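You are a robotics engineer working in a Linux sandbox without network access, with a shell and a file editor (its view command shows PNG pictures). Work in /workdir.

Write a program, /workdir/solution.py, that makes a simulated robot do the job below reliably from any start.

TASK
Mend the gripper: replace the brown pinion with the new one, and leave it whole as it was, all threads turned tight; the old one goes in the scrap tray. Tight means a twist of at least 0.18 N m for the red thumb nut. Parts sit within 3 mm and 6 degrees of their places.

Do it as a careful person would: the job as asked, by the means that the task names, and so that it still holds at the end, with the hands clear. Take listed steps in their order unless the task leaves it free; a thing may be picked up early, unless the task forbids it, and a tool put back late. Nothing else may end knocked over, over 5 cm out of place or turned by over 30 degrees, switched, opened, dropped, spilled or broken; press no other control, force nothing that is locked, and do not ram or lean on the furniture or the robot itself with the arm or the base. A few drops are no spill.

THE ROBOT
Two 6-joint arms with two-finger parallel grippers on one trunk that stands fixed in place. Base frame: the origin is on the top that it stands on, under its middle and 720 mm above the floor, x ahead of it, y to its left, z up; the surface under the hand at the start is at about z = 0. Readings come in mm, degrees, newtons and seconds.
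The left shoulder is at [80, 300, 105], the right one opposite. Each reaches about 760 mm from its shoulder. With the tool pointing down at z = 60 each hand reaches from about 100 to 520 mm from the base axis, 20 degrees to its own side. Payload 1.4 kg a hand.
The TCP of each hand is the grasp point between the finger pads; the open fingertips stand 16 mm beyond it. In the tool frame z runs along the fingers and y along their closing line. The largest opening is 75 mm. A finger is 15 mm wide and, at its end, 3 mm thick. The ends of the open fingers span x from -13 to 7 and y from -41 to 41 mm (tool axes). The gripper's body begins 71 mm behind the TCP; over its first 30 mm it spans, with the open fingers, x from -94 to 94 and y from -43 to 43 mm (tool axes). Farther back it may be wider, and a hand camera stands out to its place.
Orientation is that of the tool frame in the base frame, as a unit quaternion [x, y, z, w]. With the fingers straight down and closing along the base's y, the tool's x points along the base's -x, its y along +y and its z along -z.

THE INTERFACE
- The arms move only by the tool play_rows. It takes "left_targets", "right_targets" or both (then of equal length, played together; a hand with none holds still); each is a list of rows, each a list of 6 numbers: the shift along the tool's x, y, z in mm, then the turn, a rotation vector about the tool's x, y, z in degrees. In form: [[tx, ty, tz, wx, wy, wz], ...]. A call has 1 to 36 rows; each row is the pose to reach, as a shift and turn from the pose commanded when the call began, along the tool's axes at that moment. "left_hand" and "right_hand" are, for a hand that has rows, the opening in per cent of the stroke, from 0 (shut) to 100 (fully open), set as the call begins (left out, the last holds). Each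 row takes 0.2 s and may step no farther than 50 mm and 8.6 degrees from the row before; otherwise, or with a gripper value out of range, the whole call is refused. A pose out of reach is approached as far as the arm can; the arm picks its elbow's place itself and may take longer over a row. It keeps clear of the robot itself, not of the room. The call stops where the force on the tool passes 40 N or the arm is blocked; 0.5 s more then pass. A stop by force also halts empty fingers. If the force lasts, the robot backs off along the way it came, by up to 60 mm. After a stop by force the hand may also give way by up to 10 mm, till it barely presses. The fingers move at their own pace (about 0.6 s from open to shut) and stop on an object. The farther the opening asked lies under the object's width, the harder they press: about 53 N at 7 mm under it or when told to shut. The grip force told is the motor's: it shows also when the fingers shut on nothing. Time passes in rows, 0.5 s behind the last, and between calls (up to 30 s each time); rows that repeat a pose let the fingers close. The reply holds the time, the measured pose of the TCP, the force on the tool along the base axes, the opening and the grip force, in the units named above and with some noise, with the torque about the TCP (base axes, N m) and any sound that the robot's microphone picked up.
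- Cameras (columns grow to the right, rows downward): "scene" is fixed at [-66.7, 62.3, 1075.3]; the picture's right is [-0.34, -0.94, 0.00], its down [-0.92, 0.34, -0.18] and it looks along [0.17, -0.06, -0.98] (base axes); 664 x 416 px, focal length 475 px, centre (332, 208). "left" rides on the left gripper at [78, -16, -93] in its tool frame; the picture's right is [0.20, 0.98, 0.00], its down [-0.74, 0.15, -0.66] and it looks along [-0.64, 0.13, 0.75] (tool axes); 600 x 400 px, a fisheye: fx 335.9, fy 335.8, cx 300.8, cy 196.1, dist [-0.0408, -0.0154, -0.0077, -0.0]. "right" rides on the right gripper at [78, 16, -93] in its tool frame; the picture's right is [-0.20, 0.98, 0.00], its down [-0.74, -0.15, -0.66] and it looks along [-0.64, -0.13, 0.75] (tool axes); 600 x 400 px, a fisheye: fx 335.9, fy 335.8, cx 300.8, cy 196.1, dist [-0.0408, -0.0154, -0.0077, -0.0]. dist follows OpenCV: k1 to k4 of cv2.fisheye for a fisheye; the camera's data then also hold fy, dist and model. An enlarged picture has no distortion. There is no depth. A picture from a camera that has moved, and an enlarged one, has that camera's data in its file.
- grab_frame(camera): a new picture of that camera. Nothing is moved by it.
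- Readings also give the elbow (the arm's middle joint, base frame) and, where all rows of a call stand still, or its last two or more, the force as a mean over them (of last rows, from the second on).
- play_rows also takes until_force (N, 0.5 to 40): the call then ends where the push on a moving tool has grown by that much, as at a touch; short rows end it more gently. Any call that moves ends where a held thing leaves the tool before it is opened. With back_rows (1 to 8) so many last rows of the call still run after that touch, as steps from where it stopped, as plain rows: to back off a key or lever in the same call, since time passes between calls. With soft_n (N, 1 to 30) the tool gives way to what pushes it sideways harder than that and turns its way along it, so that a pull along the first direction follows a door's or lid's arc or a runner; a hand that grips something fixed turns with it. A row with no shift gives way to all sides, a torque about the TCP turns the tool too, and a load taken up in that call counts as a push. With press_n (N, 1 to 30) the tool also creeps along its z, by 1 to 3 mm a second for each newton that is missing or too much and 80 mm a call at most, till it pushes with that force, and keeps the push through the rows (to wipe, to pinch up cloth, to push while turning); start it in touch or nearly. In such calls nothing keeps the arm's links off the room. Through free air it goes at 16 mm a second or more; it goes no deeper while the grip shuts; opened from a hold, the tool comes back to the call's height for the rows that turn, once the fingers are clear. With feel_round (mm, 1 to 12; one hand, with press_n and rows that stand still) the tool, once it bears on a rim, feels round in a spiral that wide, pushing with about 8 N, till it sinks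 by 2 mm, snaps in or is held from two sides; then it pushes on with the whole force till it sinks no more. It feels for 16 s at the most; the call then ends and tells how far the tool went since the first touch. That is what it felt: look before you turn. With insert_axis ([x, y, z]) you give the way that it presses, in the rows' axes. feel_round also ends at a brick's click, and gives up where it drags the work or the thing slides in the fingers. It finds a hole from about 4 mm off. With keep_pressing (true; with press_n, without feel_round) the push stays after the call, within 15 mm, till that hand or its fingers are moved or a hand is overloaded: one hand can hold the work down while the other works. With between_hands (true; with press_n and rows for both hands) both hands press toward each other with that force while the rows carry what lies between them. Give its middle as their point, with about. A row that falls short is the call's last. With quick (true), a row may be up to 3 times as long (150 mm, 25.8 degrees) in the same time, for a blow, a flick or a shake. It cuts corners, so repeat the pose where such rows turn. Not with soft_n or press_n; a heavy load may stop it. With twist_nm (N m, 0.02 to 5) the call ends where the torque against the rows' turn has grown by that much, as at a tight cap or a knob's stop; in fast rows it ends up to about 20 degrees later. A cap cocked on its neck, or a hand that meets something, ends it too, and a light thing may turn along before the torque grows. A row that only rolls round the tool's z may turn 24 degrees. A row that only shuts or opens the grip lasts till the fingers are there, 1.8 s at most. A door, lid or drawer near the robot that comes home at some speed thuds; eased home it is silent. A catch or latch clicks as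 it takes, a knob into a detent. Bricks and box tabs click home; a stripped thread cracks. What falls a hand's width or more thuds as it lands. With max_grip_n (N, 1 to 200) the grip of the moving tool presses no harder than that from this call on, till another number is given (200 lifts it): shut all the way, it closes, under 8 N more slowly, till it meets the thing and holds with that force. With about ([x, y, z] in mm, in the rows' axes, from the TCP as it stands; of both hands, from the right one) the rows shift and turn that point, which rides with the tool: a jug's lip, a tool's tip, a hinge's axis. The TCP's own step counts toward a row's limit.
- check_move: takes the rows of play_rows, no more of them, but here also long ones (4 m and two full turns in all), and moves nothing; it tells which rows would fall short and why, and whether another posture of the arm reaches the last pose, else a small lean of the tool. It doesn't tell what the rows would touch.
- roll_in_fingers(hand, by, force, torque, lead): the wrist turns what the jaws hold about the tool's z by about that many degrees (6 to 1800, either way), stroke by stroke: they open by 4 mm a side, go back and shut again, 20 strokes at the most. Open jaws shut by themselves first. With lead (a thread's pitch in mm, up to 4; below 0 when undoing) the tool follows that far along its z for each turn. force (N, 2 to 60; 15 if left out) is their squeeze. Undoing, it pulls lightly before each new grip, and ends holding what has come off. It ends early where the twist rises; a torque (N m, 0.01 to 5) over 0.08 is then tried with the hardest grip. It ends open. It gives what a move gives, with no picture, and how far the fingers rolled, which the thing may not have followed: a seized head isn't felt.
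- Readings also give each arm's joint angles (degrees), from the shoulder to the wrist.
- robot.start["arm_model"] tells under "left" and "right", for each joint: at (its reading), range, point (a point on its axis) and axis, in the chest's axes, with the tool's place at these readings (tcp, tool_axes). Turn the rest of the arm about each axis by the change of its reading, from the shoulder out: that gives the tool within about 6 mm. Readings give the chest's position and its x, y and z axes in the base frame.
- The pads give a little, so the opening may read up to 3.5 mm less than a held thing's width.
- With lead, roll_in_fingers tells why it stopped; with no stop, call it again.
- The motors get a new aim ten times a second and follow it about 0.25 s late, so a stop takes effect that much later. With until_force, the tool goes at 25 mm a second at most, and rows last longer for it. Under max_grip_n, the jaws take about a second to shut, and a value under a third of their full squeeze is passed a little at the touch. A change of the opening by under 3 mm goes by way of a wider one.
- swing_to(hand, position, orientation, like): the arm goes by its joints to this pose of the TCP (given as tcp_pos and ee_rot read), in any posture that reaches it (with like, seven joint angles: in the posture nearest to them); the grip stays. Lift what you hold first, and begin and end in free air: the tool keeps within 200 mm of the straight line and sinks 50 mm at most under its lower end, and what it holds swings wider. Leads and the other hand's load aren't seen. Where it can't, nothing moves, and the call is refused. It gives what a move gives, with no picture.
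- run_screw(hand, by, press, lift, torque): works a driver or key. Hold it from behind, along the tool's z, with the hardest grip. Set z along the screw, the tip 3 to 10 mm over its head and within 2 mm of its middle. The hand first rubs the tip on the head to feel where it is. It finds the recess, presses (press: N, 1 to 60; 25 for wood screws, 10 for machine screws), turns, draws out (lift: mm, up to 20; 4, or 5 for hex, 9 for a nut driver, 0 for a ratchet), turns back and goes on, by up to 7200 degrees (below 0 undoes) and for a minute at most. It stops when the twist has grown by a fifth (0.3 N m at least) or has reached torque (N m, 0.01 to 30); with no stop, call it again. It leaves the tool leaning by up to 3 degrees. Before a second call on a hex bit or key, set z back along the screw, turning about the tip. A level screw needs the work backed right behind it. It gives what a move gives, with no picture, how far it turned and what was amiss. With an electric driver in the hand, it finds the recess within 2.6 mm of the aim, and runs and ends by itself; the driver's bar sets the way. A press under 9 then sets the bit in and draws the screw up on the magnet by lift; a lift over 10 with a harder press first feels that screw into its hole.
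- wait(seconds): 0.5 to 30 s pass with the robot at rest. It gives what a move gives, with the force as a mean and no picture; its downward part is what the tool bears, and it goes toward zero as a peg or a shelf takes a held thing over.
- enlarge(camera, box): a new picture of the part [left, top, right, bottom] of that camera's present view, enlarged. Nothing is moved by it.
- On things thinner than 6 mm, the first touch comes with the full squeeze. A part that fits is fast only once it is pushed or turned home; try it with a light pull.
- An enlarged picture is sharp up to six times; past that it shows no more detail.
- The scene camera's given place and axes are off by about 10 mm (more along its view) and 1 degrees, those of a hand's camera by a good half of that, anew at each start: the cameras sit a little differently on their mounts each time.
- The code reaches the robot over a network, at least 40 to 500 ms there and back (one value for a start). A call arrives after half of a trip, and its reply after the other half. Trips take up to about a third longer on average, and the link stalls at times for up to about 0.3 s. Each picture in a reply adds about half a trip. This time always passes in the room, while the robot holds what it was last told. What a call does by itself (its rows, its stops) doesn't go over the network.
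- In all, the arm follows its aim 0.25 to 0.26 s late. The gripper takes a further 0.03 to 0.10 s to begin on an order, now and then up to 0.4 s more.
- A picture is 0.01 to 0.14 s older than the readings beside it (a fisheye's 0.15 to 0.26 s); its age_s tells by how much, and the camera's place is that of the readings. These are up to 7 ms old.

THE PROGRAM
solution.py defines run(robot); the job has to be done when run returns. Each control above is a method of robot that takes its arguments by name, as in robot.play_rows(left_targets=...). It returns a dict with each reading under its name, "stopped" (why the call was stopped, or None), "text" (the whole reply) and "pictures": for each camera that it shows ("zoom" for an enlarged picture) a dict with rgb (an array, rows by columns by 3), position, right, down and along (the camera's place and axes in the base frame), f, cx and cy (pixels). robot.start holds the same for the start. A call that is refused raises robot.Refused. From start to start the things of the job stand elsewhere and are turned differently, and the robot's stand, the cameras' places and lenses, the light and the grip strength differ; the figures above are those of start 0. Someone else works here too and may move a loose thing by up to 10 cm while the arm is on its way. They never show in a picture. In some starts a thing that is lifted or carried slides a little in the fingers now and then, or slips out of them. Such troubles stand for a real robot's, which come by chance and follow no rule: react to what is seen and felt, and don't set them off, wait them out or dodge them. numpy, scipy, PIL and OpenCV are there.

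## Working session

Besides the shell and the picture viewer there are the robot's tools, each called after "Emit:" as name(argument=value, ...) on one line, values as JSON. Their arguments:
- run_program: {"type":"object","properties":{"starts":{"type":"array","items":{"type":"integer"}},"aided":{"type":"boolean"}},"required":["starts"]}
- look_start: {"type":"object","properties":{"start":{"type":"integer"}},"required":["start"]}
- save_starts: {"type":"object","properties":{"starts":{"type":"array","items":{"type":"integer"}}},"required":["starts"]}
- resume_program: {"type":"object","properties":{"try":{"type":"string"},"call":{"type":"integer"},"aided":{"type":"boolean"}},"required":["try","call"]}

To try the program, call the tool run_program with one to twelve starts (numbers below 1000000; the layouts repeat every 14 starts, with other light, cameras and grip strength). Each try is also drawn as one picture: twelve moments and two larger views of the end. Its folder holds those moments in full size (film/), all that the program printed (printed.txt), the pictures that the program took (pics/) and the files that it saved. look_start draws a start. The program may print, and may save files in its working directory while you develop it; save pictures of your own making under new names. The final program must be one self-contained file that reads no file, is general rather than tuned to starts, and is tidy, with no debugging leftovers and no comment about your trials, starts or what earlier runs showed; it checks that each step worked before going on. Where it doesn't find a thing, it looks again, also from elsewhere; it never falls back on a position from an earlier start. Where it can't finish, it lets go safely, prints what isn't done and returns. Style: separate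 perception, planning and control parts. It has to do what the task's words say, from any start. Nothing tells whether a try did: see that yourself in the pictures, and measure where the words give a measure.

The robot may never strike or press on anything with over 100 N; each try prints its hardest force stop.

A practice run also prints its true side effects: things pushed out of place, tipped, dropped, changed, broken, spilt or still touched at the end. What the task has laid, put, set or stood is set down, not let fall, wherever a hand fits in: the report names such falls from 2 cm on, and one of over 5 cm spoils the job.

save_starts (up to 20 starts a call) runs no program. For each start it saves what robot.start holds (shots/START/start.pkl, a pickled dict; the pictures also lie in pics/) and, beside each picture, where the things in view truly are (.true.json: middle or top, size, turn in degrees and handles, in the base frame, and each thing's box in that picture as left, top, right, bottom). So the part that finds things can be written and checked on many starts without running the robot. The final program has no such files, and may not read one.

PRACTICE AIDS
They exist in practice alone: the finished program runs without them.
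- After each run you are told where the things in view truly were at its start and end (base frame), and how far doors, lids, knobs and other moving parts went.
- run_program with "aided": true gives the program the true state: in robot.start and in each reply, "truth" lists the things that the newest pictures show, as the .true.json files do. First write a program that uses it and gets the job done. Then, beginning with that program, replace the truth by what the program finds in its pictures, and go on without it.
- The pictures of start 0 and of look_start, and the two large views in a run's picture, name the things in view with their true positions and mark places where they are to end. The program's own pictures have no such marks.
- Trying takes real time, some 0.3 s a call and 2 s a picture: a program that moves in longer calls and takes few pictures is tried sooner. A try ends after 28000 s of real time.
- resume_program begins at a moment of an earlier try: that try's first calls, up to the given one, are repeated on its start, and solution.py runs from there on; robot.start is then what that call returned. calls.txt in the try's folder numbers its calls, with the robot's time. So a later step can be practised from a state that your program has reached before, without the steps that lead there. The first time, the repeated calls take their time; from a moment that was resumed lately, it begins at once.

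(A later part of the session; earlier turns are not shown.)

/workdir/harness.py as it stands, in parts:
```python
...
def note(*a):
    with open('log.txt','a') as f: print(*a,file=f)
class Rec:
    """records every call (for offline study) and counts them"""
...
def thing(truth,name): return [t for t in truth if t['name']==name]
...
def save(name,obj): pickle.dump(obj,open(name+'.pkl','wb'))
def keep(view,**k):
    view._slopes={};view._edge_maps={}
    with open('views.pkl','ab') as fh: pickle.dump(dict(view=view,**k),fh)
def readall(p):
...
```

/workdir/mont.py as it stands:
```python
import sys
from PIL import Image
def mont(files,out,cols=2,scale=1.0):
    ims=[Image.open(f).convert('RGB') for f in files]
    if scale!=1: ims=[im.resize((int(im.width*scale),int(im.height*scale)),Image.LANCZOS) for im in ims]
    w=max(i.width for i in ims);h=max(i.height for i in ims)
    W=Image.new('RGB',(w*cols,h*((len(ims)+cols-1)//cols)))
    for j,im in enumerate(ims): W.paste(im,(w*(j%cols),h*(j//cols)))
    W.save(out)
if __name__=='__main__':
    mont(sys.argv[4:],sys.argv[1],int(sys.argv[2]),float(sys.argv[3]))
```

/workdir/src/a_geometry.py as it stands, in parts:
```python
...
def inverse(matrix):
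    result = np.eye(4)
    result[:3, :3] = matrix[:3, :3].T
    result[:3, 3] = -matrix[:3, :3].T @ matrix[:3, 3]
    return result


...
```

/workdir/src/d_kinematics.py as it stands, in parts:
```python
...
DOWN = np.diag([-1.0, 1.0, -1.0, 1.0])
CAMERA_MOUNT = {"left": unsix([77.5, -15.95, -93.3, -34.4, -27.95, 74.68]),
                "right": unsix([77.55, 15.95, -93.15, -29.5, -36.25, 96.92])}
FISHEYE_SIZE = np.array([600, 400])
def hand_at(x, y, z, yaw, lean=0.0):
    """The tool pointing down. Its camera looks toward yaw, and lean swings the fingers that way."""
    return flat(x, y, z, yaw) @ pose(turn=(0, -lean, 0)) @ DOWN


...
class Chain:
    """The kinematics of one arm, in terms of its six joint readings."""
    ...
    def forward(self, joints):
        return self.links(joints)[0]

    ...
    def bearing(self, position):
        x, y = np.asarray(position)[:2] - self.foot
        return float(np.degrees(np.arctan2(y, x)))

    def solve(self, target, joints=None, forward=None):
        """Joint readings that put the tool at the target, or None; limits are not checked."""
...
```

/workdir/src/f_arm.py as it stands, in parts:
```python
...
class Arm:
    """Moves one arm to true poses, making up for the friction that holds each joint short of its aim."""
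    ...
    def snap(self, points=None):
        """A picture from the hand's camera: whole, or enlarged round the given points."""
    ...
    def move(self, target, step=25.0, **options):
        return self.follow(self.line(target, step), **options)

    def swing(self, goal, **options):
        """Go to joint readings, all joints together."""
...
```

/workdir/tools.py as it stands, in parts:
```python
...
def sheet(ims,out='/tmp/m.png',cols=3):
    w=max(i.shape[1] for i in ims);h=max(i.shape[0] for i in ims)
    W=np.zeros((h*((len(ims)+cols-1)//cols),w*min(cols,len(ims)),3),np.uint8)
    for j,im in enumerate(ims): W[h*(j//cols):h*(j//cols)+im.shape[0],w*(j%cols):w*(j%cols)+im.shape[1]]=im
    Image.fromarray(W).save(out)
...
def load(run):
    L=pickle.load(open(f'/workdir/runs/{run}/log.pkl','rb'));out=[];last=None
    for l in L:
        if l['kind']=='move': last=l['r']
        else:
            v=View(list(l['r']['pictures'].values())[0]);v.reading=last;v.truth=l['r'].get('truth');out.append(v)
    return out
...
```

```bash
cd /workdir && cat tools.py | head -120; python3 - <<'E'
import pickle,json
s=pickle.load(open('shots/4/start.pkl','rb'))
print([k for k in s])
print(s['arm_model']['right'])
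import glob
for f in sorted(glob.glob('shots/4/pics/*.true.json')):
    print(f); 
    for t in json.load(open(f)) if isinstance(json.load(open(f)),list) else json.load(open(f)).get('things',[]): print('  ',t)
E
```

```text
import sys; sys.path.insert(0,'/workdir/src')
import pickle, cv2, numpy as np
from a_geometry import *
from c_view import *
from PIL import Image
np.set_printoptions(precision=2,suppress=True,linewidth=160)
def overlay(view,items,screen=None,scale=1,spacing=4.0,gain=1.0):
    im=np.clip(255*(view.rgb/255.)**(1/gain),0,255).astype(np.uint8)
    im=cv2.resize(im,None,fx=scale,fy=scale,interpolation=cv2.INTER_CUBIC)
    cols=[(0,255,0),(255,0,255),(0,255,255),(255,255,0),(255,128,0)]
    for k,(shape,T) in enumerate(items):
        _,_,p,t=visible_edges(view,shape,T,screen,spacing)
        for u in (view.project(apply(T,p))+.5)*scale-.5:
            im[int(round(u[1])),int(round(u[0]))]=cols[k%5]
            if scale>1: cv2.circle(im,(int(round(u[0])),int(round(u[1]))),1,cols[k%5],-1)
    return im
def sheet(ims,out='/tmp/m.png',cols=3):
    w=max(i.shape[1] for i in ims);h=max(i.shape[0] for i in ims)
    W=np.zeros((h*((len(ims)+cols-1)//cols),w*min(cols,len(ims)),3),np.uint8)
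    for j,im in enumerate(ims): W[h*(j//cols):h*(j//cols)+im.shape[0],w*(j%cols):w*(j%cols)+im.shape[1]]=im
    Image.fromarray(W).save(out)
def rectify(view,T,z,xr,yr,s=6,grid=5,gain=1.0,plane='xy'):
    xs=np.arange(xr[0],xr[1],1/s);ys=np.arange(yr[1],yr[0],-1/s)
    X,Y=np.meshgrid(xs,ys);Z=np.full_like(X,z)
    P={'xy':np.stack([X,Y,Z],-1),'xz':np.stack([X,Z,Y],-1),'yz':np.stack([Z,X,Y],-1)}[plane]
    uv=view.project(apply(T,P)).astype(np.float32)
    im=cv2.remap(view.rgb,uv,None,cv2.INTER_CUBIC)
    im=np.clip(255*(im/255.)**(1/gain),0,255).astype(np.uint8)
    if grid:
        for x in np.arange(np.ceil(xr[0]/grid)*grid,xr[1],grid):
            for y in np.arange(np.ceil(yr[0]/grid)*grid,yr[1],grid):
                u=(int(round((x-xr[0])*s)),int(round((yr[1]-y)*s)));cv2.circle(im,u,1 if (x%(2*grid) or y%(2*grid)) else 2,(0,255,0),-1)
            if x%(2*grid)==0: cv2.putText(im,f'{x:.0f}',(int((x-xr[0])*s)-8,12),0,.4,(255,255,0),1)
        for y in np.arange(np.ceil(yr[0]/grid)*grid,yr[1],grid):
            if y%(2*grid)==0: cv2.putText(im,f'{y:.0f}',(0,int((yr[1]-y)*s)+4),0,.4,(255,255,0),1)
    return im
def load(run):
    L=pickle.load(open(f'/workdir/runs/{run}/log.pkl','rb'));out=[];last=None
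    for l in L:
        if l['kind']=='move': last=l['r']
        else:
            v=View(list(l['r']['pictures'].values())[0]);v.reading=last;v.truth=l['r'].get('truth');out.append(v)
    return out
def tpose(truth,name,k=0):
    t=[t for t in truth if t['name']==name][k];return flat(t['centre'][0],t['centre'][1],0,t['yaw'])
def fit_dims(build,P,free,obs,reaches=(8,6,4,3,2,2),fixed_pose=(),verbose=True,prior=3.0):
    """build(P)->dict name->Shape ; obs: list of [view,name,T,screen]; refines P[free] and every T"""
    P=dict(P);P0=dict(P)
    nud=[unsix(r*0.01) for r in np.eye(6)]
    for reach in reaches:
        S=build(P);Sd=[build({**P,k:P[k]+0.01}) for k in free]
        n=len(free)+6*len(obs);rows=[];offs=[];tr=[]
        for j,(v,name,T,scr) in enumerate(obs):
            idx,sh,p,t=visible_edges(v,S[name],T,scr,4.0)
            px,nm=edge_normals(v,T,p,t);o,w=edge_pull(v,px,nm,reach,1.2)
            J=np.zeros((len(p),n))
            for a,s in enumerate(Sd): J[:,a]=((v.project(apply(T,s[name].points(idx,sh)[0]))-px)*nm).sum(1)/.01
            if j not in fixed_pose:
                for a in range(6): J[:,len(free)+6*j+a]=((v.project(apply(T@nud[a],p))-px)*nm).sum(1)/.01
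            rows.append(J);offs.append(o);tr.append(w)
        J=np.vstack(rows);o=np.concatenate(offs);w0=np.concatenate(tr);x=np.zeros(n)
        K=np.diag([1/(prior.get(k,3) if isinstance(prior,dict) else prior)**2 for k in free]+[1/10**2]*6*len(obs));st=np.r_[[P[k]-P0[k] for k in free],np.zeros(6*len(obs))]
        for _ in range(5):
            w=w0/(1+((o-J@x)/(.3*reach))**2)/4;H=J.T@(J*w[:,None])+K;x=np.linalg.solve(H,J.T@(w*o)-K@st)
        for a,k in enumerate(free):P[k]+=x[a]
        for j in range(len(obs)):obs[j][2]=obs[j][2]@unsix(x[len(free)+6*j:][:6])
    sd=np.sqrt(np.diag(np.linalg.inv(H)))
    if verbose: print(' '.join(f'{k}={P[k]:.2f}±{sd[a]:.2f}' for a,k in enumerate(free)),'| score %.2f rms %.2f'%(w0.mean(),np.sqrt((w*(o-J@x)**2).sum()/w.sum())))
    return P
def nutinit(v,T):
    r=v.rgb.astype(int);m=((r[...,0]>2.0*r[...,1])&(r[...,0]>70)).astype(np.uint8)
    n,lab,st,cen=cv2.connectedComponentsWithStats(m);k=np.argsort(-st[1:,4])[:2]+1
    best=None
    for o in (k,k[::-1]):
        f=lambda x:np.r_[(v.project(apply(T@unsix(x),[[58,0,82],[-58,0,82]]))-cen[o]).ravel(),x*[.1,.1,.1,1,1,.3]]
        rr=least_squares(f,np.zeros(6))
        if best is None or rr.cost<best.cost:best=rr
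    return T@unsix(best.x)
['stopped', 'text', 'time', 'left_tcp_pos', 'left_ee_rot', 'left_force', 'left_ft_torque', 'left_gripper_width', 'left_gripper_force', 'left_joint angles', 'left_elbow', 'right_tcp_pos', 'right_ee_rot', 'right_force', 'right_ft_torque', 'right_gripper_width', 'right_gripper_force', 'right_joint angles', 'right_elbow', 'chest position', 'chest axes', 'pictures', 'arm_model']
{'at': [0.52, 4.96, 0.0, 99.89, 76.45, 89.53, 0.59], 'range': [[-148.0, 173.0], [-88.0, 118.0], [0.0, 0.0], [2.0, 175.0], [-88.0, 88.0], [2.0, 178.0], [-118.0, 118.0]], 'point': [[60.0, -300.0, -40.9], [80.0, -299.8, 0.0], [80.0, -299.8, 0.0], [102.8, -299.6, 263.0], [355.0, -297.3, 258.3], [392.8, -297.0, 183.4], [352.5, -297.0, 149.0]], 'axis': [[0.0, 0.0, 1.0], [-0.0091, 1.0, 0.0], [0.0, 0.0, 0.0], [-0.0091, 1.0, 0.0], [-0.0091, 1.0, 0.0], [-0.9997, -0.0091, 0.0227], [-0.0228, 0.0079, -0.9997]], 'slides': [False, False, False, False, False, False, False], 'tcp': [305.5, -295.9, 19.0], 'tool_axes': [[-0.9997, 0.0011, 0.0228], [0.0013, 1.0, 0.0079], [-0.0228, 0.0079, -0.9997]]}
shots/4/pics/000_left.true.json
   {'name': 'gripper body', 'centre': [217.0, -350.0, 31.0], 'size': [140.0, 64.0, 61.0], 'yaw': -118.0, 'tilt': 0, 'foot_top_z': [0.0, 61.0]}
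   {'name': 'new pinion', 'centre': [235.0, -560.0, 5.0], 'size': [35.0, 35.0, 10.0], 'yaw': -5.0, 'tilt': 0, 'foot_top_z': [0.0, 10.0]}
   {'name': 'yellow jaw', 'centre': [233.0, -345.0, 52.0], 'size': [55.0, 34.0, 48.0], 'yaw': -118.0, 'tilt': 0, 'foot_top_z': [28.0, 76.0]}
   {'name': 'yellow jaw', 'centre': [202.0, -356.0, 52.0], 'size': [55.0, 34.0, 48.0], 'yaw': 62.0, 'tilt': 0, 'foot_top_z': [28.0, 76.0]}
   {'name': 'slotted cover', 'centre': [217.0, -350.0, 53.0], 'size': [136.0, 58.0, 16.0], 'yaw': -118.0, 'tilt': 0, 'foot_top_z': [45.0, 61.0]}
   {'name': 'red thumb nut', 'centre': [245.0, -299.0, 69.0], 'size': [26.0, 26.0, 32.0], 'yaw': -118.0, 'tilt': 0, 'foot_top_z': [53.0, 85.0]}
   {'name': 'red thumb nut', 'centre': [190.0, -401.0, 69.0], 'size': [26.0, 26.0, 32.0], 'yaw': -118.0, 'tilt': 0, 'foot_top_z': [53.0, 85.0]}
   {'name': 'brown pinion', 'centre': [217.0, -350.0, 33.0], 'size': [35.0, 35.0, 10.0], 'yaw': -118.0, 'tilt': 0, 'foot_top_z': [28.0, 38.0]}
   {'name': 'leaflet', 'centre': [451.0, -411.0, 133.0], 'size': [420.0, 193.0, 265.0], 'yaw': -80.0, 'tilt': 0, 'foot_top_z': [0.0, 265.0]}
   {'name': 'scrap tray', 'centre': [115.0, 76.0, 14.0], 'size': [130.0, 90.0, 28.0], 'yaw': -83.0, 'tilt': 0, 'foot_top_z': [0.0, 28.0]}
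shots/4/pics/000_right.true.json
   {'name': 'gripper body', 'centre': [217.0, -350.0, 31.0], 'size': [140.0, 64.0, 61.0], 'yaw': -118.0, 'tilt': 0, 'foot_top_z': [0.0, 61.0], 'box': [23, -103, 316, 107]}
   {'name': 'new pinion', 'centre': [235.0, -560.0, 5.0], 'size': [35.0, 35.0, 10.0], 'yaw': -5.0, 'tilt': 0, 'foot_top_z': [0.0, 10.0], 'box': [-3, 85, 31, 133]}
   {'name': 'yellow jaw', 'centre': [233.0, -345.0, 52.0], 'size': [55.0, 34.0, 48.0], 'yaw': -118.0, 'tilt': 0, 'foot_top_z': [28.0, 76.0], 'box': [143, -13, 242, 38]}
   {'name': 'yellow jaw', 'centre': [202.0, -356.0, 52.0], 'size': [55.0, 34.0, 48.0], 'yaw': 62.0, 'tilt': 0, 'foot_top_z': [28.0, 76.0], 'box': [74, -32, 132, 18]}
   {'name': 'slotted cover', 'centre': [217.0, -350.0, 53.0], 'size': [136.0, 58.0, 16.0], 'yaw': -118.0, 'tilt': 0, 'foot_top_z': [45.0, 61.0], 'box': [20, -100, 309, 106]}
   {'name': 'red thumb nut', 'centre': [245.0, -299.0, 69.0], 'size': [26.0, 26.0, 32.0], 'yaw': -118.0, 'tilt': 0, 'foot_top_z': [53.0, 85.0], 'box': [232, -8, 300, 53]}
   {'name': 'red thumb nut', 'centre': [190.0, -401.0, 69.0], 'size': [26.0, 26.0, 32.0], 'yaw': -118.0, 'tilt': 0, 'foot_top_z': [53.0, 85.0], 'box': [14, -42, 100, 46]}
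   {'name': 'brown pinion', 'centre': [217.0, -350.0, 33.0], 'size': [35.0, 35.0, 10.0], 'yaw': -118.0, 'tilt': 0, 'foot_top_z': [28.0, 38.0], 'box': [135, -35, 210, 24]}
   {'name': 'leaflet', 'centre': [451.0, -411.0, 133.0], 'size': [420.0, 193.0, 265.0], 'yaw': -80.0, 'tilt': 0, 'foot_top_z': [0.0, 265.0], 'box': [24, 114, 589, 485]}
   {'name': 'scrap tray', 'centre': [115.0, 76.0, 14.0], 'size': [130.0, 90.0, 28.0], 'yaw': -83.0, 'tilt': 0, 'foot_top_z': [0.0, 28.0]}
shots/4/pics/000_scene.true.json
   {'name': 'gripper body', 'centre': [217.0, -350.0, 31.0], 'size': [140.0, 64.0, 61.0], 'yaw': -118.0, 'tilt': 0, 'foot_top_z': [0.0, 61.0], 'box': [362, 270, 433, 326]}
   {'name': 'new pinion', 'centre': [235.0, -560.0, 5.0], 'size': [35.0, 35.0, 10.0], 'yaw': -5.0, 'tilt': 0, 'foot_top_z': [0.0, 10.0], 'box': [510, 343, 539, 362]}
   {'name': 'yellow jaw', 'centre': [233.0, -345.0, 52.0], 'size': [55.0, 34.0, 48.0], 'yaw': -118.0, 'tilt': 0, 'foot_top_z': [28.0, 76.0], 'box': [383, 257, 397, 285]}
   {'name': 'yellow jaw', 'centre': [202.0, -356.0, 52.0], 'size': [55.0, 34.0, 48.0], 'yaw': 62.0, 'tilt': 0, 'foot_top_z': [28.0, 76.0], 'box': [376, 271, 404, 296]}
   {'name': 'slotted cover', 'centre': [217.0, -350.0, 53.0], 'size': [136.0, 58.0, 16.0], 'yaw': -118.0, 'tilt': 0, 'foot_top_z': [45.0, 61.0], 'box': [365, 263, 430, 303]}
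   {'name': 'red thumb nut', 'centre': [245.0, -299.0, 69.0], 'size': [26.0, 26.0, 32.0], 'yaw': -118.0, 'tilt': 0, 'foot_top_z': [53.0, 85.0], 'box': [376, 246, 391, 268]}
   {'name': 'red thumb nut', 'centre': [190.0, -401.0, 69.0], 'size': [26.0, 26.0, 32.0], 'yaw': -118.0, 'tilt': 0, 'foot_top_z': [53.0, 85.0], 'box': [401, 269, 418, 295]}
   {'name': 'brown pinion', 'centre': [217.0, -350.0, 33.0], 'size': [35.0, 35.0, 10.0], 'yaw': -118.0, 'tilt': 0, 'foot_top_z': [28.0, 38.0]}
   {'name': 'leaflet', 'centre': [451.0, -411.0, 133.0], 'size': [420.0, 193.0, 265.0], 'yaw': -80.0, 'tilt': 0, 'foot_top_z': [0.0, 265.0], 'box': [387, 125, 664, 337]}
   {'name': 'scrap tray', 'centre': [115.0, 76.0, 14.0], 'size': [130.0, 90.0, 28.0], 'yaw': -83.0, 'tilt': 0, 'foot_top_z': [0.0, 28.0], 'box': [176, 237, 235, 272]}
```

```bash
cd /workdir && python3 mont.py /tmp/sc.png 3 0.6 $(for i in 0 1 2 3 4 5 6 7 8 9 10 11 12 13; do ls shots/$i/pics/*scene.png; done) && echo ok
```

```text
ok
```

View /tmp/sc.png

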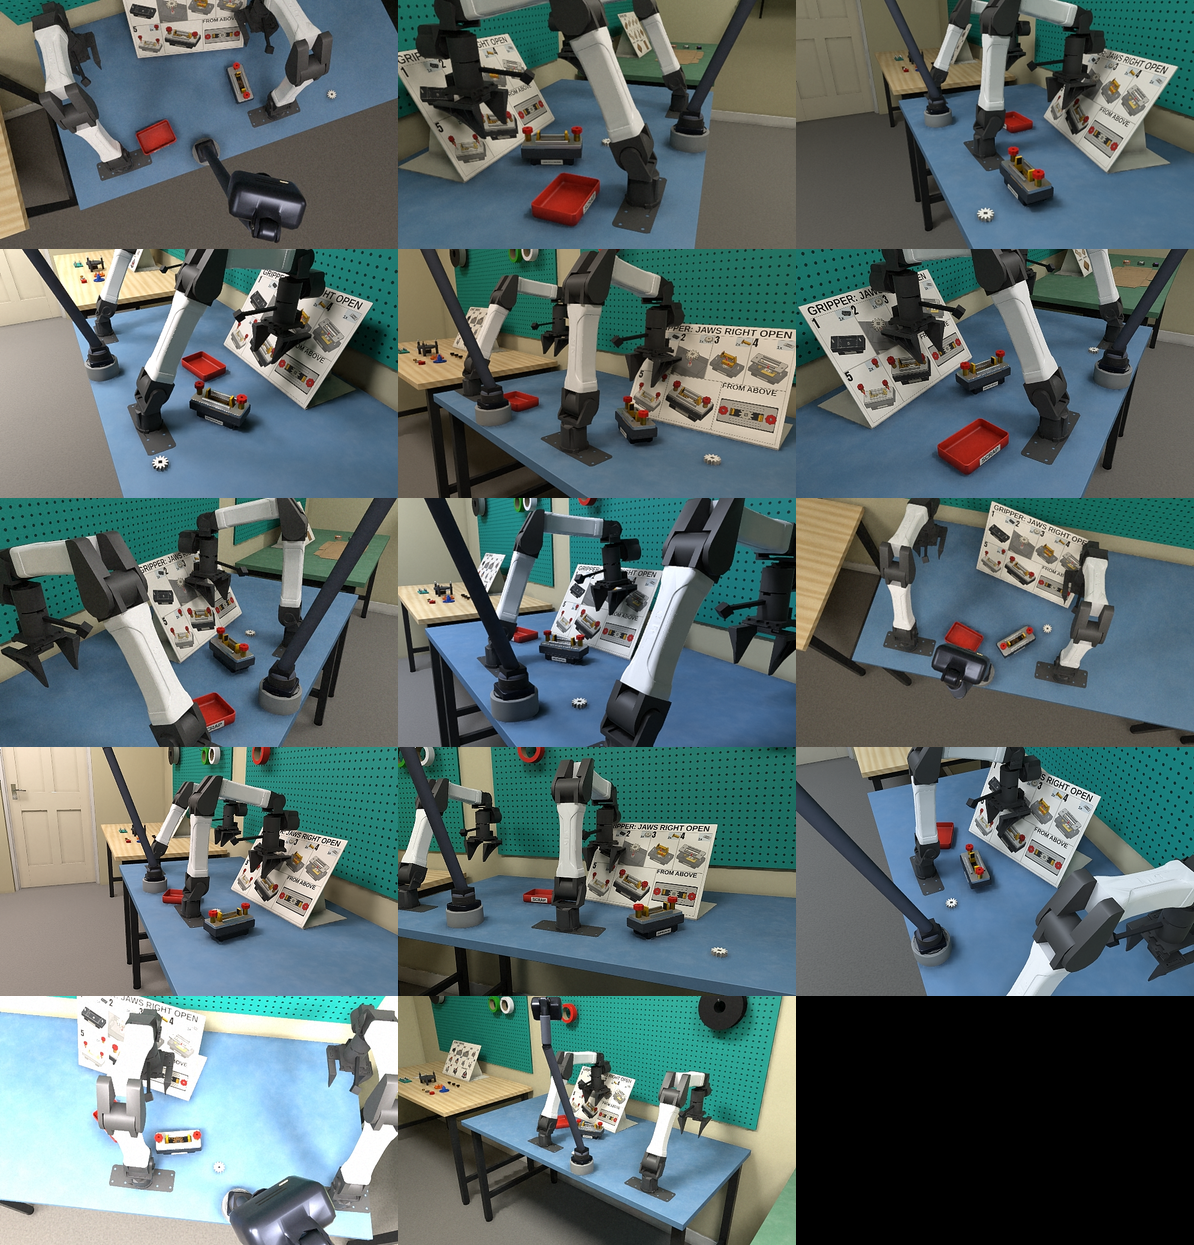

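```bash
cd /workdir && python3 mont.py /tmp/sc.png 4 0.5 $(for i in 0 1 2 3 5 6 7 8 9 10 11 12 13; do s=right; case $i in 1|5|7|11|12|13) s=left;; esac; ls shots/$i/pics/*$s.png; done) && python3 - <<'E'
import json,glob
for i in range(14):
    T={}
    for f in glob.glob(f'shots/{i}/pics/*.true.json'):
        for t in json.load(open(f)): T[t['name']]=t
    print(i,*[f"{k[:6]} {T[k]['centre'][:2]} {T[k]['yaw']}" for k in('gripper body','new pinion','scrap tray','leaflet') if k in T],[k for k in T if k not in('gripper body','new pinion','scrap tray','leaflet','yellow jaw','slotted cover','red thumb nut','brown pinion')])
E
ls runs; ls pics
```

```text
002_start4
003_start4
004_start4
005_start1
005_start4
005_start9
006_start1
006_start4
006_start9
007_start4
008_start4
009_start4
010_start4
011_start4
012_start4
013_start4
014_start4
015_start4
016_start4
017_start4Traceback (most recent call last):
  File "<stdin>", line 5, in <module>
TypeError: string indices must be integers, not 'str'
```

View /tmp/sc.png

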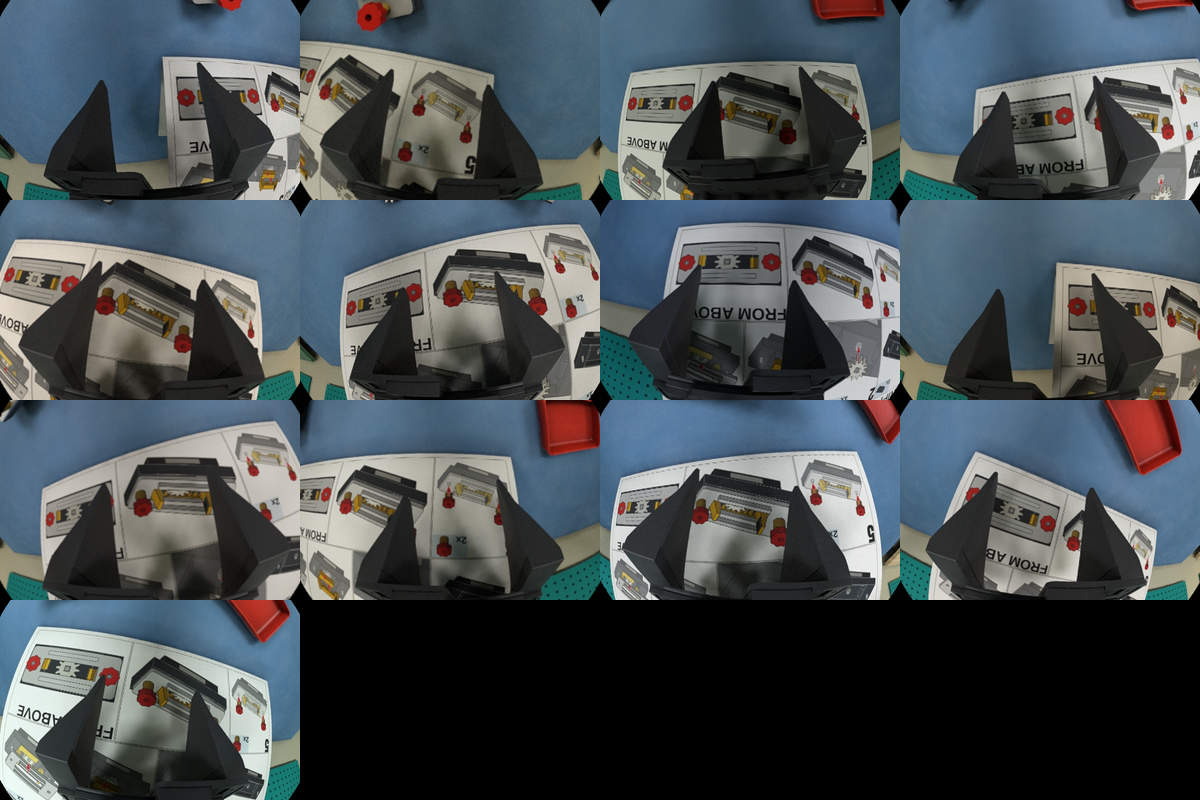

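```bash
cd /workdir && cat > t16.py <<'E'
import json,glob,pickle
from harness import *
from f_arm import *
for i in range(14):
    T={}
    for f in glob.glob(f'shots/{i}/pics/*.true.json'):
        d=json.load(open(f))
        for t in (d if isinstance(d,list) else d['things']): T[t['name']]=t
    s=pickle.load(open(f'shots/{i}/start.pkl','rb'))
    print(i,*[f"{k[:6]} {T[k]['centre'][:2]} {T[k]['yaw']}" for k in('gripper body','new pinion','scrap tray','leaflet') if k in T],np.round(s['left_tcp_pos']),np.round(s['right_tcp_pos']))
c=Chain(s,'right');cl=Chain(s,'left')
print(c.limits.T,cl.limits.T)
for j in ([0,-20,100,80,90,0],[0,-20,100,80,60,90],[0,-20,100,80,120,90],[0,-30,100,85,120,90],[0,-10,80,85,120,90],[0,-25,95,85,125,100],[0,-40,115,85,125,100],[0,-40,105,85,125,100]):
    T=c.forward(np.array(j,float));C=T@CAMERA_MOUNT['right'];print(j,'tcp',T[:3,3]-[60,-300,0],'z',T[:3,2],'cam',C[:3,3]-[60,-300,0],'along',C[:3,2],'right',C[:3,0])
for r in(100,150,200,250,300,350,400,440):
    o=[]
    for z in(20,60,100,135,150,170,200):
        j=c.solve(hand_at(60+r,-300,z,0));o.append('--' if j is None else '%3.0f'%j[3])
    print(r,o)
E
python3 t16.py
```

```text
0 grippe [198.0, -205.0] -2.0 new pi [49.0, -535.0] 100.0 scrap  [112.0, 156.0] -83.0 leafle [486.0, -97.0] -103.0 [395. 295. 128.] [ 304. -296.  130.]
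1 grippe [301.0, 204.0] -161.0 new pi [205.0, 67.0] -46.0 scrap  [193.0, 362.0] -91.0 leafle [523.0, 154.0] -91.0 [396. 295. 113.] [ 397. -296.  120.]
2 grippe [71.0, -521.0] -91.0 new pi [-45.0, -566.0] -111.0 scrap  [233.0, -145.0] -86.0 leafle [429.0, -351.0] -100.0 [398. 295. 118.] [ 306. -296.  124.]
3 grippe [231.0, -352.0] -56.0 new pi [43.0, -434.0] -107.0 scrap  [294.0, -127.0] 102.0 leafle [535.0, -217.0] -89.0 [399. 295. 113.] [ 398. -295.  119.]
4 grippe [217.0, -350.0] -118.0 new pi [235.0, -560.0] -5.0 scrap  [115.0, 76.0] -83.0 leafle [451.0, -411.0] -80.0 [399. 295. 117.] [ 306. -296.  124.]
5 grippe [303.0, 194.0] -113.0 new pi [95.0, -166.0] -2.0 scrap  [183.0, 433.0] -102.0 leafle [519.0, 277.0] -90.0 [396. 295. 122.] [ 400. -295.  127.]
6 grippe [181.0, -101.0] -30.0 new pi [204.0, -294.0] 51.0 scrap  [126.0, 154.0] -119.0 leafle [397.0, -228.0] -90.0 [398. 296. 114.] [ 298. -243.  126.]
7 grippe [246.0, 227.0] -60.0 new pi [128.0, -57.0] -136.0 scrap  [221.0, 532.0] -75.0 leafle [472.0, 328.0] -81.0 [390. 221. 147.] [ 398. -295.  119.]
8 grippe [141.0, -106.0] -47.0 new pi [231.0, -220.0] 114.0 scrap  [119.0, 94.0] -108.0 leafle [482.0, -109.0] -104.0 [397. 295. 118.] [ 306. -295.  125.]
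9 grippe [122.0, -476.0] -167.0 new pi [147.0, -311.0] 115.0 scrap  [69.0, -160.0] 150.0 leafle [419.0, -292.0] -83.0 [398. 295. 120.] [ 305. -296.  132.]
10 grippe [109.0, -530.0] -35.0 new pi [26.0, -690.0] -105.0 scrap  [282.0, -97.0] -85.0 leafle [381.0, -438.0] -104.0 [397. 296. 119.] [ 306. -296.  125.]
11 grippe [203.0, 215.0] -95.0 new pi [95.0, 134.0] -104.0 scrap  [156.0, 456.0] -113.0 leafle [430.0, 294.0] -69.0 [305. 295. 124.] [ 399. -296.  126.]
12 grippe [179.0, 201.0] -80.0 new pi [119.0, 66.0] 21.0 scrap  [238.0, 420.0] -132.0 leafle [487.0, 369.0] -104.0 [305. 296. 126.] [ 397. -296.  120.]
13 grippe [271.0, 194.0] -69.0 scrap  [287.0, 425.0] -120.0 leafle [501.0, 312.0] -97.0 [397. 295. 132.] [ 397. -295.  119.]
[[-148.  -88.    2.  -88.    2. -118.]
 [ 173.  118.  175.   88.  178.  118.]] [[-148.  -88.    2.  -88.    2. -118.]
 [ 173.  118.  175.   88.  178.  118.]]
[0, -20, 100, 80, 90, 0] tcp [201.26  -0.02 213.91] z [ 0.34 -0.   -0.94] cam [ 96.53  15.94 274.92] along [ 0.86 -0.13 -0.49] right [0.19 0.98 0.07]
[0, -20, 100, 80, 60, 90] tcp [227.37 121.2  270.54] z [ 0.3   0.5  -0.81] cam [201.51 141.78 388.24] along [ 0.21 -0.18 -0.96] right [ 0.95 -0.18  0.24]
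[0, -20, 100, 80, 120, 90] tcp [242.42 -45.01 229.15] z [ 0.3  -0.5  -0.81] cam [243.09  68.72 273.98] along [-0.01 -0.93 -0.36] right [ 0.88 -0.18  0.43]
[0, -30, 100, 85, 120, 90] tcp [198.91 -45.01 256.24] z [ 0.37 -0.5  -0.78] cam [195.66  68.72 300.96] along [ 0.02 -0.93 -0.36] right [ 0.84 -0.18  0.51]
[0, -10, 80, 85, 120, 90] tcp [285.08 -45.02 287.6 ] z [ 0.37 -0.5  -0.78] cam [281.83  68.72 332.32] along [ 0.02 -0.93 -0.36] right [ 0.84 -0.18  0.51]
[0, -25, 95, 85, 125, 100] tcp [224.17 -59.85 274.57] z [ 0.35 -0.57 -0.74] cam [236.22  53.87 317.8 ] along [-0.11 -0.93 -0.35] right [ 0.75 -0.3   0.59]
[0, -40, 115, 85, 125, 100] tcp [158.76 -59.84 210.27] z [ 0.28 -0.57 -0.77] cam [174.52  53.88 252.29] along [-0.14 -0.93 -0.34] right [ 0.8  -0.3   0.52]
[0, -40, 105, 85, 125, 100] tcp [170.91 -59.84 265.33] z [ 0.41 -0.57 -0.71] cam [179.14  53.88 309.44] along [-0.08 -0.93 -0.35] right [ 0.7  -0.3   0.65]
100 [' 57', ' 68', ' 77', ' 85', ' 88', ' 92', ' 98']
150 [' 52', ' 63', ' 72', ' 80', ' 84', ' 88', ' 95']
200 [' 51', ' 61', ' 70', ' 78', ' 81', ' 86', ' 93']
250 [' 52', ' 61', ' 70', ' 78', ' 81', ' 86', ' 93']
300 [' 55', ' 63', ' 72', ' 80', ' 83', ' 88', ' 96']
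350 [' 59', ' 68', ' 76', ' 85', ' 89', ' 94', '104']
400 [' 67', ' 75', ' 85', ' 95', '102', '--', '--']
440 [' 76', ' 86', '--', '--', '--', '--', '--']
```

```bash
cd /workdir && sed -i 's/unsix(\[77.5, -15.95, -93.3, -34.4, -27.95, 74.68\])/unsix([77.44, -16.01, -93.68, -34.356, -27.953, 74.608])/; s/unsix(\[77.55, 15.95, -93.15, -29.5, -36.25, 96.92\])/unsix([77.5, 16.08, -93.1, -29.414, -36.272, 96.869])/' src/d_kinematics.py && cat > solution.py <<'E'
import sys; sys.path.insert(0,'/workdir')
from exp import *
def run(robot):
    robot=Rec(robot);t0=time.time()
    b=thing(robot.start['truth'],'gripper body')[0]
    save('truth',robot.start['truth'])
    for side in ('right','left')[:1+(b['centre'][1]>0)]:
        a=Arm(robot,side);s=1 if side=='right' else -1
        T=a.tool;a.move(hand_at(T[0,3]-70,T[1,3],T[2,3]+15,0))
        for k,j in enumerate((0,35,-35,-70,-105,-140)):
            a.swing(np.array([s*j,-30,100,80,90-28*s,90*s]))
            keep(a.snap(),kind='survey',side=side,joints=a.joints,play=a.play,camera=a.camera,w=a.opening,truth=robot.truth)
    print('time',time.time()-t0,robot.n)
E
```

```text
(no output)
```

Emit:
run_program(starts=[2,12], aided=true)

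```text
start 2: the program ran to its end; ended at 18 s after 13 calls; force stops 0; side effects: none; picture: runs/018_start2/film.png
truly, at the start (base frame, mm): gripper body middle [71.0, -521.0, 31.0], turned -91.0 degrees; new pinion middle [-45.0, -566.0, 5.0], turned -111.0 degrees; yellow jaw middle [82.0, -508.0, 52.0], turned -91.0 degrees; yellow jaw middle [60.0, -533.0, 52.0], turned 89.0 degrees; slotted cover middle [71.0, -521.0, 53.0], turned -91.0 degrees; red thumb nut middle [71.0, -463.0, 69.0], turned -91.0 degrees; red thumb nut middle [70.0, -579.0, 69.0], turned -91.0 degrees; brown pinion middle [71.0, -521.0, 33.0], turned -91.0 degrees; grip scrap top [233.0, -145.0, 4.0], turned -86.0 degrees; leaflet middle [429.0, -351.0, 133.0], turned -100.0 degrees; scrap tray middle [233.0, -145.0, 14.0], turned -86.0 degrees
truly, at the end (base frame, mm): gripper body middle [71.0, -521.0, 31.0], turned -91.0 degrees; new pinion middle [-45.0, -566.0, 5.0], turned -111.0 degrees; yellow jaw middle [82.0, -508.0, 52.0], turned -91.0 degrees; yellow jaw middle [60.0, -533.0, 52.0], turned 89.0 degrees; slotted cover middle [71.0, -521.0, 53.0], turned -91.0 degrees; red thumb nut middle [71.0, -463.0, 69.0], turned -91.0 degrees; red thumb nut middle [70.0, -579.0, 69.0], turned -91.0 degrees; brown pinion middle [71.0, -521.0, 33.0], turned -91.0 degrees; grip scrap top [233.0, -145.0, 4.0], turned -86.0 degrees
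time 24.51069164276123 13

start 12: the program ran to its end; ended at 39 s after 26 calls; force stops 0; side effects: none; picture: runs/018_start12/film.png
truly, at the start (base frame, mm): gripper body middle [179.0, 201.0, 31.0], turned -80.0 degrees; new pinion middle [119.0, 66.0, 5.0], turned 21.0 degrees; yellow jaw middle [188.0, 216.0, 52.0], turned -80.0 degrees; yellow jaw middle [171.0, 187.0, 52.0], turned 100.0 degrees; slotted cover middle [179.0, 201.0, 53.0], turned -80.0 degrees; red thumb nut middle [169.0, 258.0, 69.0], turned -80.0 degrees; red thumb nut middle [190.0, 144.0, 69.0], turned -80.0 degrees; brown pinion middle [179.0, 201.0, 33.0], turned -80.0 degrees; grip scrap top [238.0, 420.0, 4.0], turned -132.0 degrees; scrap tray middle [238.0, 420.0, 14.0], turned -132.0 degrees; leaflet middle [487.0, 369.0, 133.0], turned -104.0 degrees
truly, at the end (base frame, mm): gripper body middle [179.0, 201.0, 31.0], turned -80.0 degrees; new pinion middle [119.0, 66.0, 5.0], turned 21.0 degrees; yellow jaw middle [188.0, 216.0, 52.0], turned -80.0 degrees; yellow jaw middle [171.0, 187.0, 52.0], turned 100.0 degrees; slotted cover middle [179.0, 201.0, 53.0], turned -80.0 degrees; red thumb nut middle [169.0, 258.0, 69.0], turned -80.0 degrees; red thumb nut middle [190.0, 144.0, 69.0], turned -80.0 degrees; brown pinion middle [179.0, 201.0, 33.0], turned -80.0 degrees
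time 50.186240911483765 26
```

```bash
cd /workdir && cat > t17.py <<'E'
from harness import *
from tools import *
ims=[]
for r in sys.argv[1:]:
    for d in readall(f'runs/{r}/views.pkl')[-6:]:
        ims.append(cv2.resize(d['view'].rgb,None,fx=.66,fy=.66,interpolation=cv2.INTER_AREA))
sheet(ims,'/tmp/m.png',3)
E
python3 t17.py 018_start2 018_start12
```

```text
(no output)
```

View /tmp/m.png

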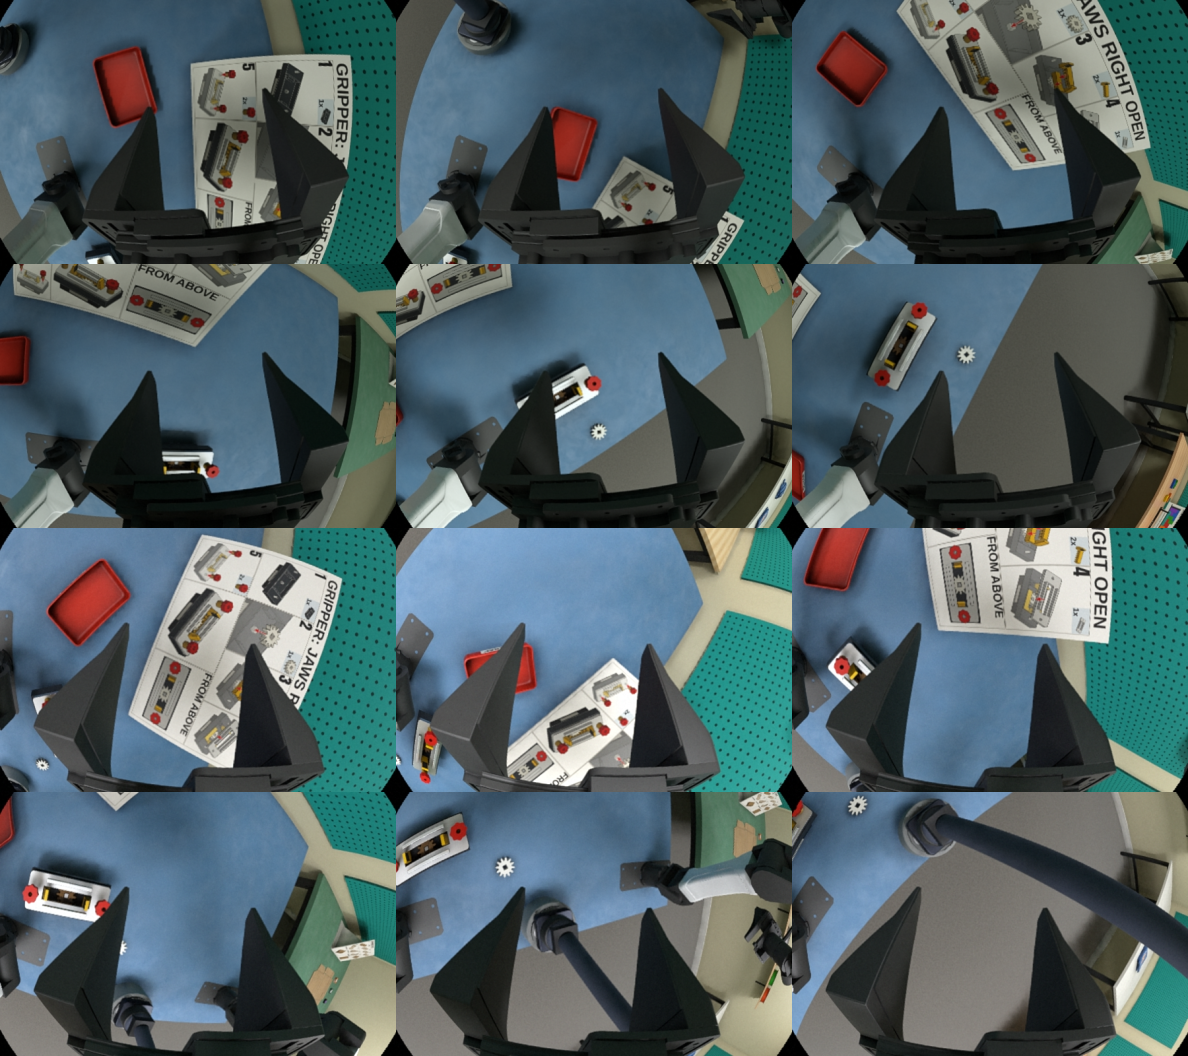

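```bash
cd /workdir
cat > solution.py <<'E'
import sys; sys.path.insert(0,'/workdir')
from exp import *
def run(robot):
    a=Arm(robot,'right')
    a.move(hand_at(270,-300,135,0))
    def chk(poses):
        S=inverse(a.chain.forward(a.aim))
        r=robot.check_move(right_targets=[six(S@p).tolist() for p in poses]);return r
    for r_,z in ((88,16),(117,92),(135,16),(135,92),(155,45)):
        hs=list(range(110,-111,-20))
        r=chk([hand_at(60+200,-300,z,55),hand_at(60+200,-300,z,110)]+[hand_at(60+r_,-300,z,h) for h in hs])
        note(r_,z,r['text'][:1500],[k for k in r])
    for x,y,z in ((101,-64,92),(69,-160,25),(119,66,16)):
        az=a.chain.bearing([x,y]);hs=list(range(110,-111,-20))
        r=chk([hand_at(240,-200,z,az),hand_at(240,-200,z,az+70)]+[hand_at(x,y,z,az+h) for h in hs])
        note(x,y,z,r['text'][:1500])
    r=robot.enlarge(camera='scene',box=[0,0,280,280]);Image.fromarray(r['pictures']['zoom']['rgb']).save('hand.png')
from PIL import Image
E
```

```text
(no output)
```

Emit:
run_program(starts=[1], aided=true)

```text
start 1: the program ran to its end; ended at 5 s after 10 calls; force stops 0; side effects: none; picture: runs/019_start1/film.png
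truly, at the start (base frame, mm): gripper body middle [301.0, 204.0, 31.0], turned -161.0 degrees; new pinion middle [205.0, 67.0, 5.0], turned -46.0 degrees; yellow jaw middle [316.0, 198.0, 52.0], turned -161.0 degrees; yellow jaw middle [285.0, 210.0, 52.0], turned 19.0 degrees; slotted cover middle [301.0, 204.0, 53.0], turned -161.0 degrees; red thumb nut middle [355.0, 224.0, 69.0], turned -161.0 degrees; red thumb nut middle [246.0, 185.0, 69.0], turned -161.0 degrees; brown pinion middle [301.0, 204.0, 33.0], turned -161.0 degrees; grip scrap top [193.0, 362.0, 4.0], turned -91.0 degrees; leaflet middle [523.0, 154.0, 133.0], turned -91.0 degrees; scrap tray middle [193.0, 362.0, 14.0], turned -91.0 degrees
truly, at the end (base frame, mm): gripper body middle [301.0, 204.0, 31.0], turned -161.0 degrees; new pinion middle [205.0, 67.0, 5.0], turned -46.0 degrees; yellow jaw middle [316.0, 198.0, 52.0], turned -161.0 degrees; yellow jaw middle [285.0, 210.0, 52.0], turned 19.0 degrees; slotted cover middle [301.0, 204.0, 53.0], turned -161.0 degrees; red thumb nut middle [355.0, 224.0, 69.0], turned -161.0 degrees; red thumb nut middle [246.0, 185.0, 69.0], turned -161.0 degrees; brown pinion middle [301.0, 204.0, 33.0], turned -161.0 degrees; grip scrap top [193.0, 362.0, 4.0], turned -91.0 degrees; leaflet middle [523.0, 154.0, 133.0], turned -91.0 degrees; scrap tray middle [193.0, 362.0, 14.0], turned -91.0 degrees
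```

```bash
cd /workdir && cut -c1-900 runs/019_start1/log.txt
```

```text
88 16 right hand would fall short: row 3, 4, 5, 6, 7, 8, 9, 10, 11, 12, 13, 14 (row 3: the arm would meet the robot's body; short by 53.0 mm and 0.0 degrees; no clear posture reaches the last pose from here) ['stopped', 'text', 'right hand would fall short', 'truth', 'pictures']
117 92 right hand would fall short: row 3, 4, 5, 6, 7, 8, 9, 10, 11, 12, 13, 14 (row 3: the arm would meet the robot's body; short by 8.0 mm and 0.0 degrees; no clear posture reaches the last pose from here; it does with the tool turned by [5.0, 14.0, 0.0] degrees about the base axes) ['stopped', 'text', 'right hand would fall short', 'truth', 'pictures']
135 16 right hand would fall short: row 3, 7, 8, 9, 10, 11, 12, 13, 14 (row 3: the arm would meet the robot's body; short by 7.0 mm and 0.0 degrees; no clear posture reaches the last pose from here; it does with the tool turned by [5.0, 14.0, 0.0] degrees about the base axes) ['stopped', 'text', 'right hand would fall short', 'truth', 'pictures']
135 92 every row is in reach ['stopped', 'text', 'every row is in reach', 'truth', 'pictures']
155 45 right hand would fall short: row 8, 9, 10, 11, 12, 13, 14 (row 8: the arm would meet the robot's body; short by 0.0 mm and 17.0 degrees; another posture of the arm reaches the last pose) ['stopped', 'text', 'right hand would fall short', 'truth', 'pictures']
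101 -64 92 right hand would fall short: row 3, 4 (row 3: joint 6 at its end (1 is at the shoulder); short by 67.0 mm and 107.0 degrees; another posture of the arm reaches the last pose)
69 -160 25 right hand would fall short: row 3, 4, 5, 6, 7, 8, 9, 11, 12, 13, 14 (row 3: the arm would meet the robot's body; short by 73.0 mm and 132.0 degrees; no clear posture reaches the last pose from here)
119 66 16 right hand would fall short: row 3, 4 (row 3: joint 6 at its end (1 is at the shoulder); short by 104.0 mm and 113.0 degrees; another posture of the arm reaches the last pose)
```

```bash
cd /workdir && cat > solution.py <<'E'
import sys; sys.path.insert(0,'/workdir')
from exp import *
import re
def run(robot):
    a=Arm(robot,'right')
    a.move(hand_at(290,-300,100,0))
    def chk(poses):
        S=inverse(a.chain.forward(a.aim))
        r=robot.check_move(right_targets=[six(S@p).tolist() for p in poses]);return r.get('right hand would fall short')
    data=[]
    for z,lean in ((92,0),(92,-10),(135,0),(70,0),(45,0),(16,0),(16,-15),(16,-30),(16,15),(45,-15)):
        o=[]
        for h in (-112,-90,-65,-40,-20,0,20,40,65,90,112):
            s=chk([hand_at(290,-300,z,h/2,lean),hand_at(290,-300,z,h,lean),hand_at(60+50,-300,z,h,lean)])
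            m=re.search(r'row (\d+): ([^;]*); short by ([\d.]+) mm',s or '')
            o.append('free' if not m else '%s%s%.0f'%('' if m[1]=='3' else 'r'+m[1],'' if 'body' in m[2] else 'J'+m[2][6],50+float(m[3])))
            data.append((z,lean,h,s))
        note(z,lean,o)
    save('data',data)
E
```

```text
(no output)
```

Emit:
run_program(starts=[1], aided=true)

```text
start 1: the program ran to its end; ended at 33 s after 111 calls; force stops 0; side effects: none; picture: runs/020_start1/film.png
truly, at the start (base frame, mm): gripper body middle [301.0, 204.0, 31.0], turned -161.0 degrees; new pinion middle [205.0, 67.0, 5.0], turned -46.0 degrees; yellow jaw middle [316.0, 198.0, 52.0], turned -161.0 degrees; yellow jaw middle [285.0, 210.0, 52.0], turned 19.0 degrees; slotted cover middle [301.0, 204.0, 53.0], turned -161.0 degrees; red thumb nut middle [355.0, 224.0, 69.0], turned -161.0 degrees; red thumb nut middle [246.0, 185.0, 69.0], turned -161.0 degrees; brown pinion middle [301.0, 204.0, 33.0], turned -161.0 degrees; grip scrap top [193.0, 362.0, 4.0], turned -91.0 degrees; leaflet middle [523.0, 154.0, 133.0], turned -91.0 degrees; scrap tray middle [193.0, 362.0, 14.0], turned -91.0 degrees
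truly, at the end (base frame, mm): gripper body middle [301.0, 204.0, 31.0], turned -161.0 degrees; new pinion middle [205.0, 67.0, 5.0], turned -46.0 degrees; yellow jaw middle [316.0, 198.0, 52.0], turned -161.0 degrees; yellow jaw middle [285.0, 210.0, 52.0], turned 19.0 degrees; slotted cover middle [301.0, 204.0, 53.0], turned -161.0 degrees; red thumb nut middle [355.0, 224.0, 69.0], turned -161.0 degrees; red thumb nut middle [246.0, 185.0, 69.0], turned -161.0 degrees; brown pinion middle [301.0, 204.0, 33.0], turned -161.0 degrees; grip scrap top [193.0, 362.0, 4.0], turned -91.0 degrees; leaflet middle [523.0, 154.0, 133.0], turned -91.0 degrees; scrap tray middle [193.0, 362.0, 14.0], turned -91.0 degrees
```

```bash
cd /workdir && cut -c1-900 runs/020_start1/log.txt; python3 -c "
import pickle,re,collections
d=pickle.load(open('runs/020_start1/data.pkl','rb'))
print(collections.Counter(re.search(r'row \d+: ([^;]*)',x[3])[1] for x in d if x[3]))"
```

```text
92 0 ['125', '114', '115', '96', '78', '116', '114', '97', '115', '113', '122']
92 -10 ['129', '113', '112', '96', '77', '105', '103', '96', '112', '111', '125']
135 0 ['J4133', 'J4115', '107', '91', 'J477', 'J479', 'J477', '91', '107', 'J4115', 'J4132']
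70 0 ['134', '122', '122', '97', '77', '140', '141', '114', '122', '121', '131']
45 0 ['144', '131', '127', '97', '106', '161', '161', '128', '128', '129', '141']
16 0 ['139', '129', '124', '93', '129', '170', '168', '135', '123', '126', '138']
16 -15 ['139', '125', '106', '72', '100', '140', '138', '130', '106', '121', '143']
16 -30 ['141', '118', '82', '68', '85', '103', '109', '115', '105', '114', '145']
16 15 ['139', '131', '133', '108', '150', '197', '194', '145', '131', '129', '139']
45 -15 ['144', '128', '114', '81', '87', '127', '125', '117', '114', '125', '138']
Counter({"the arm would meet the robot's body": 103, 'joint 4 at its end (1 is at the shoulder)': 7})
```

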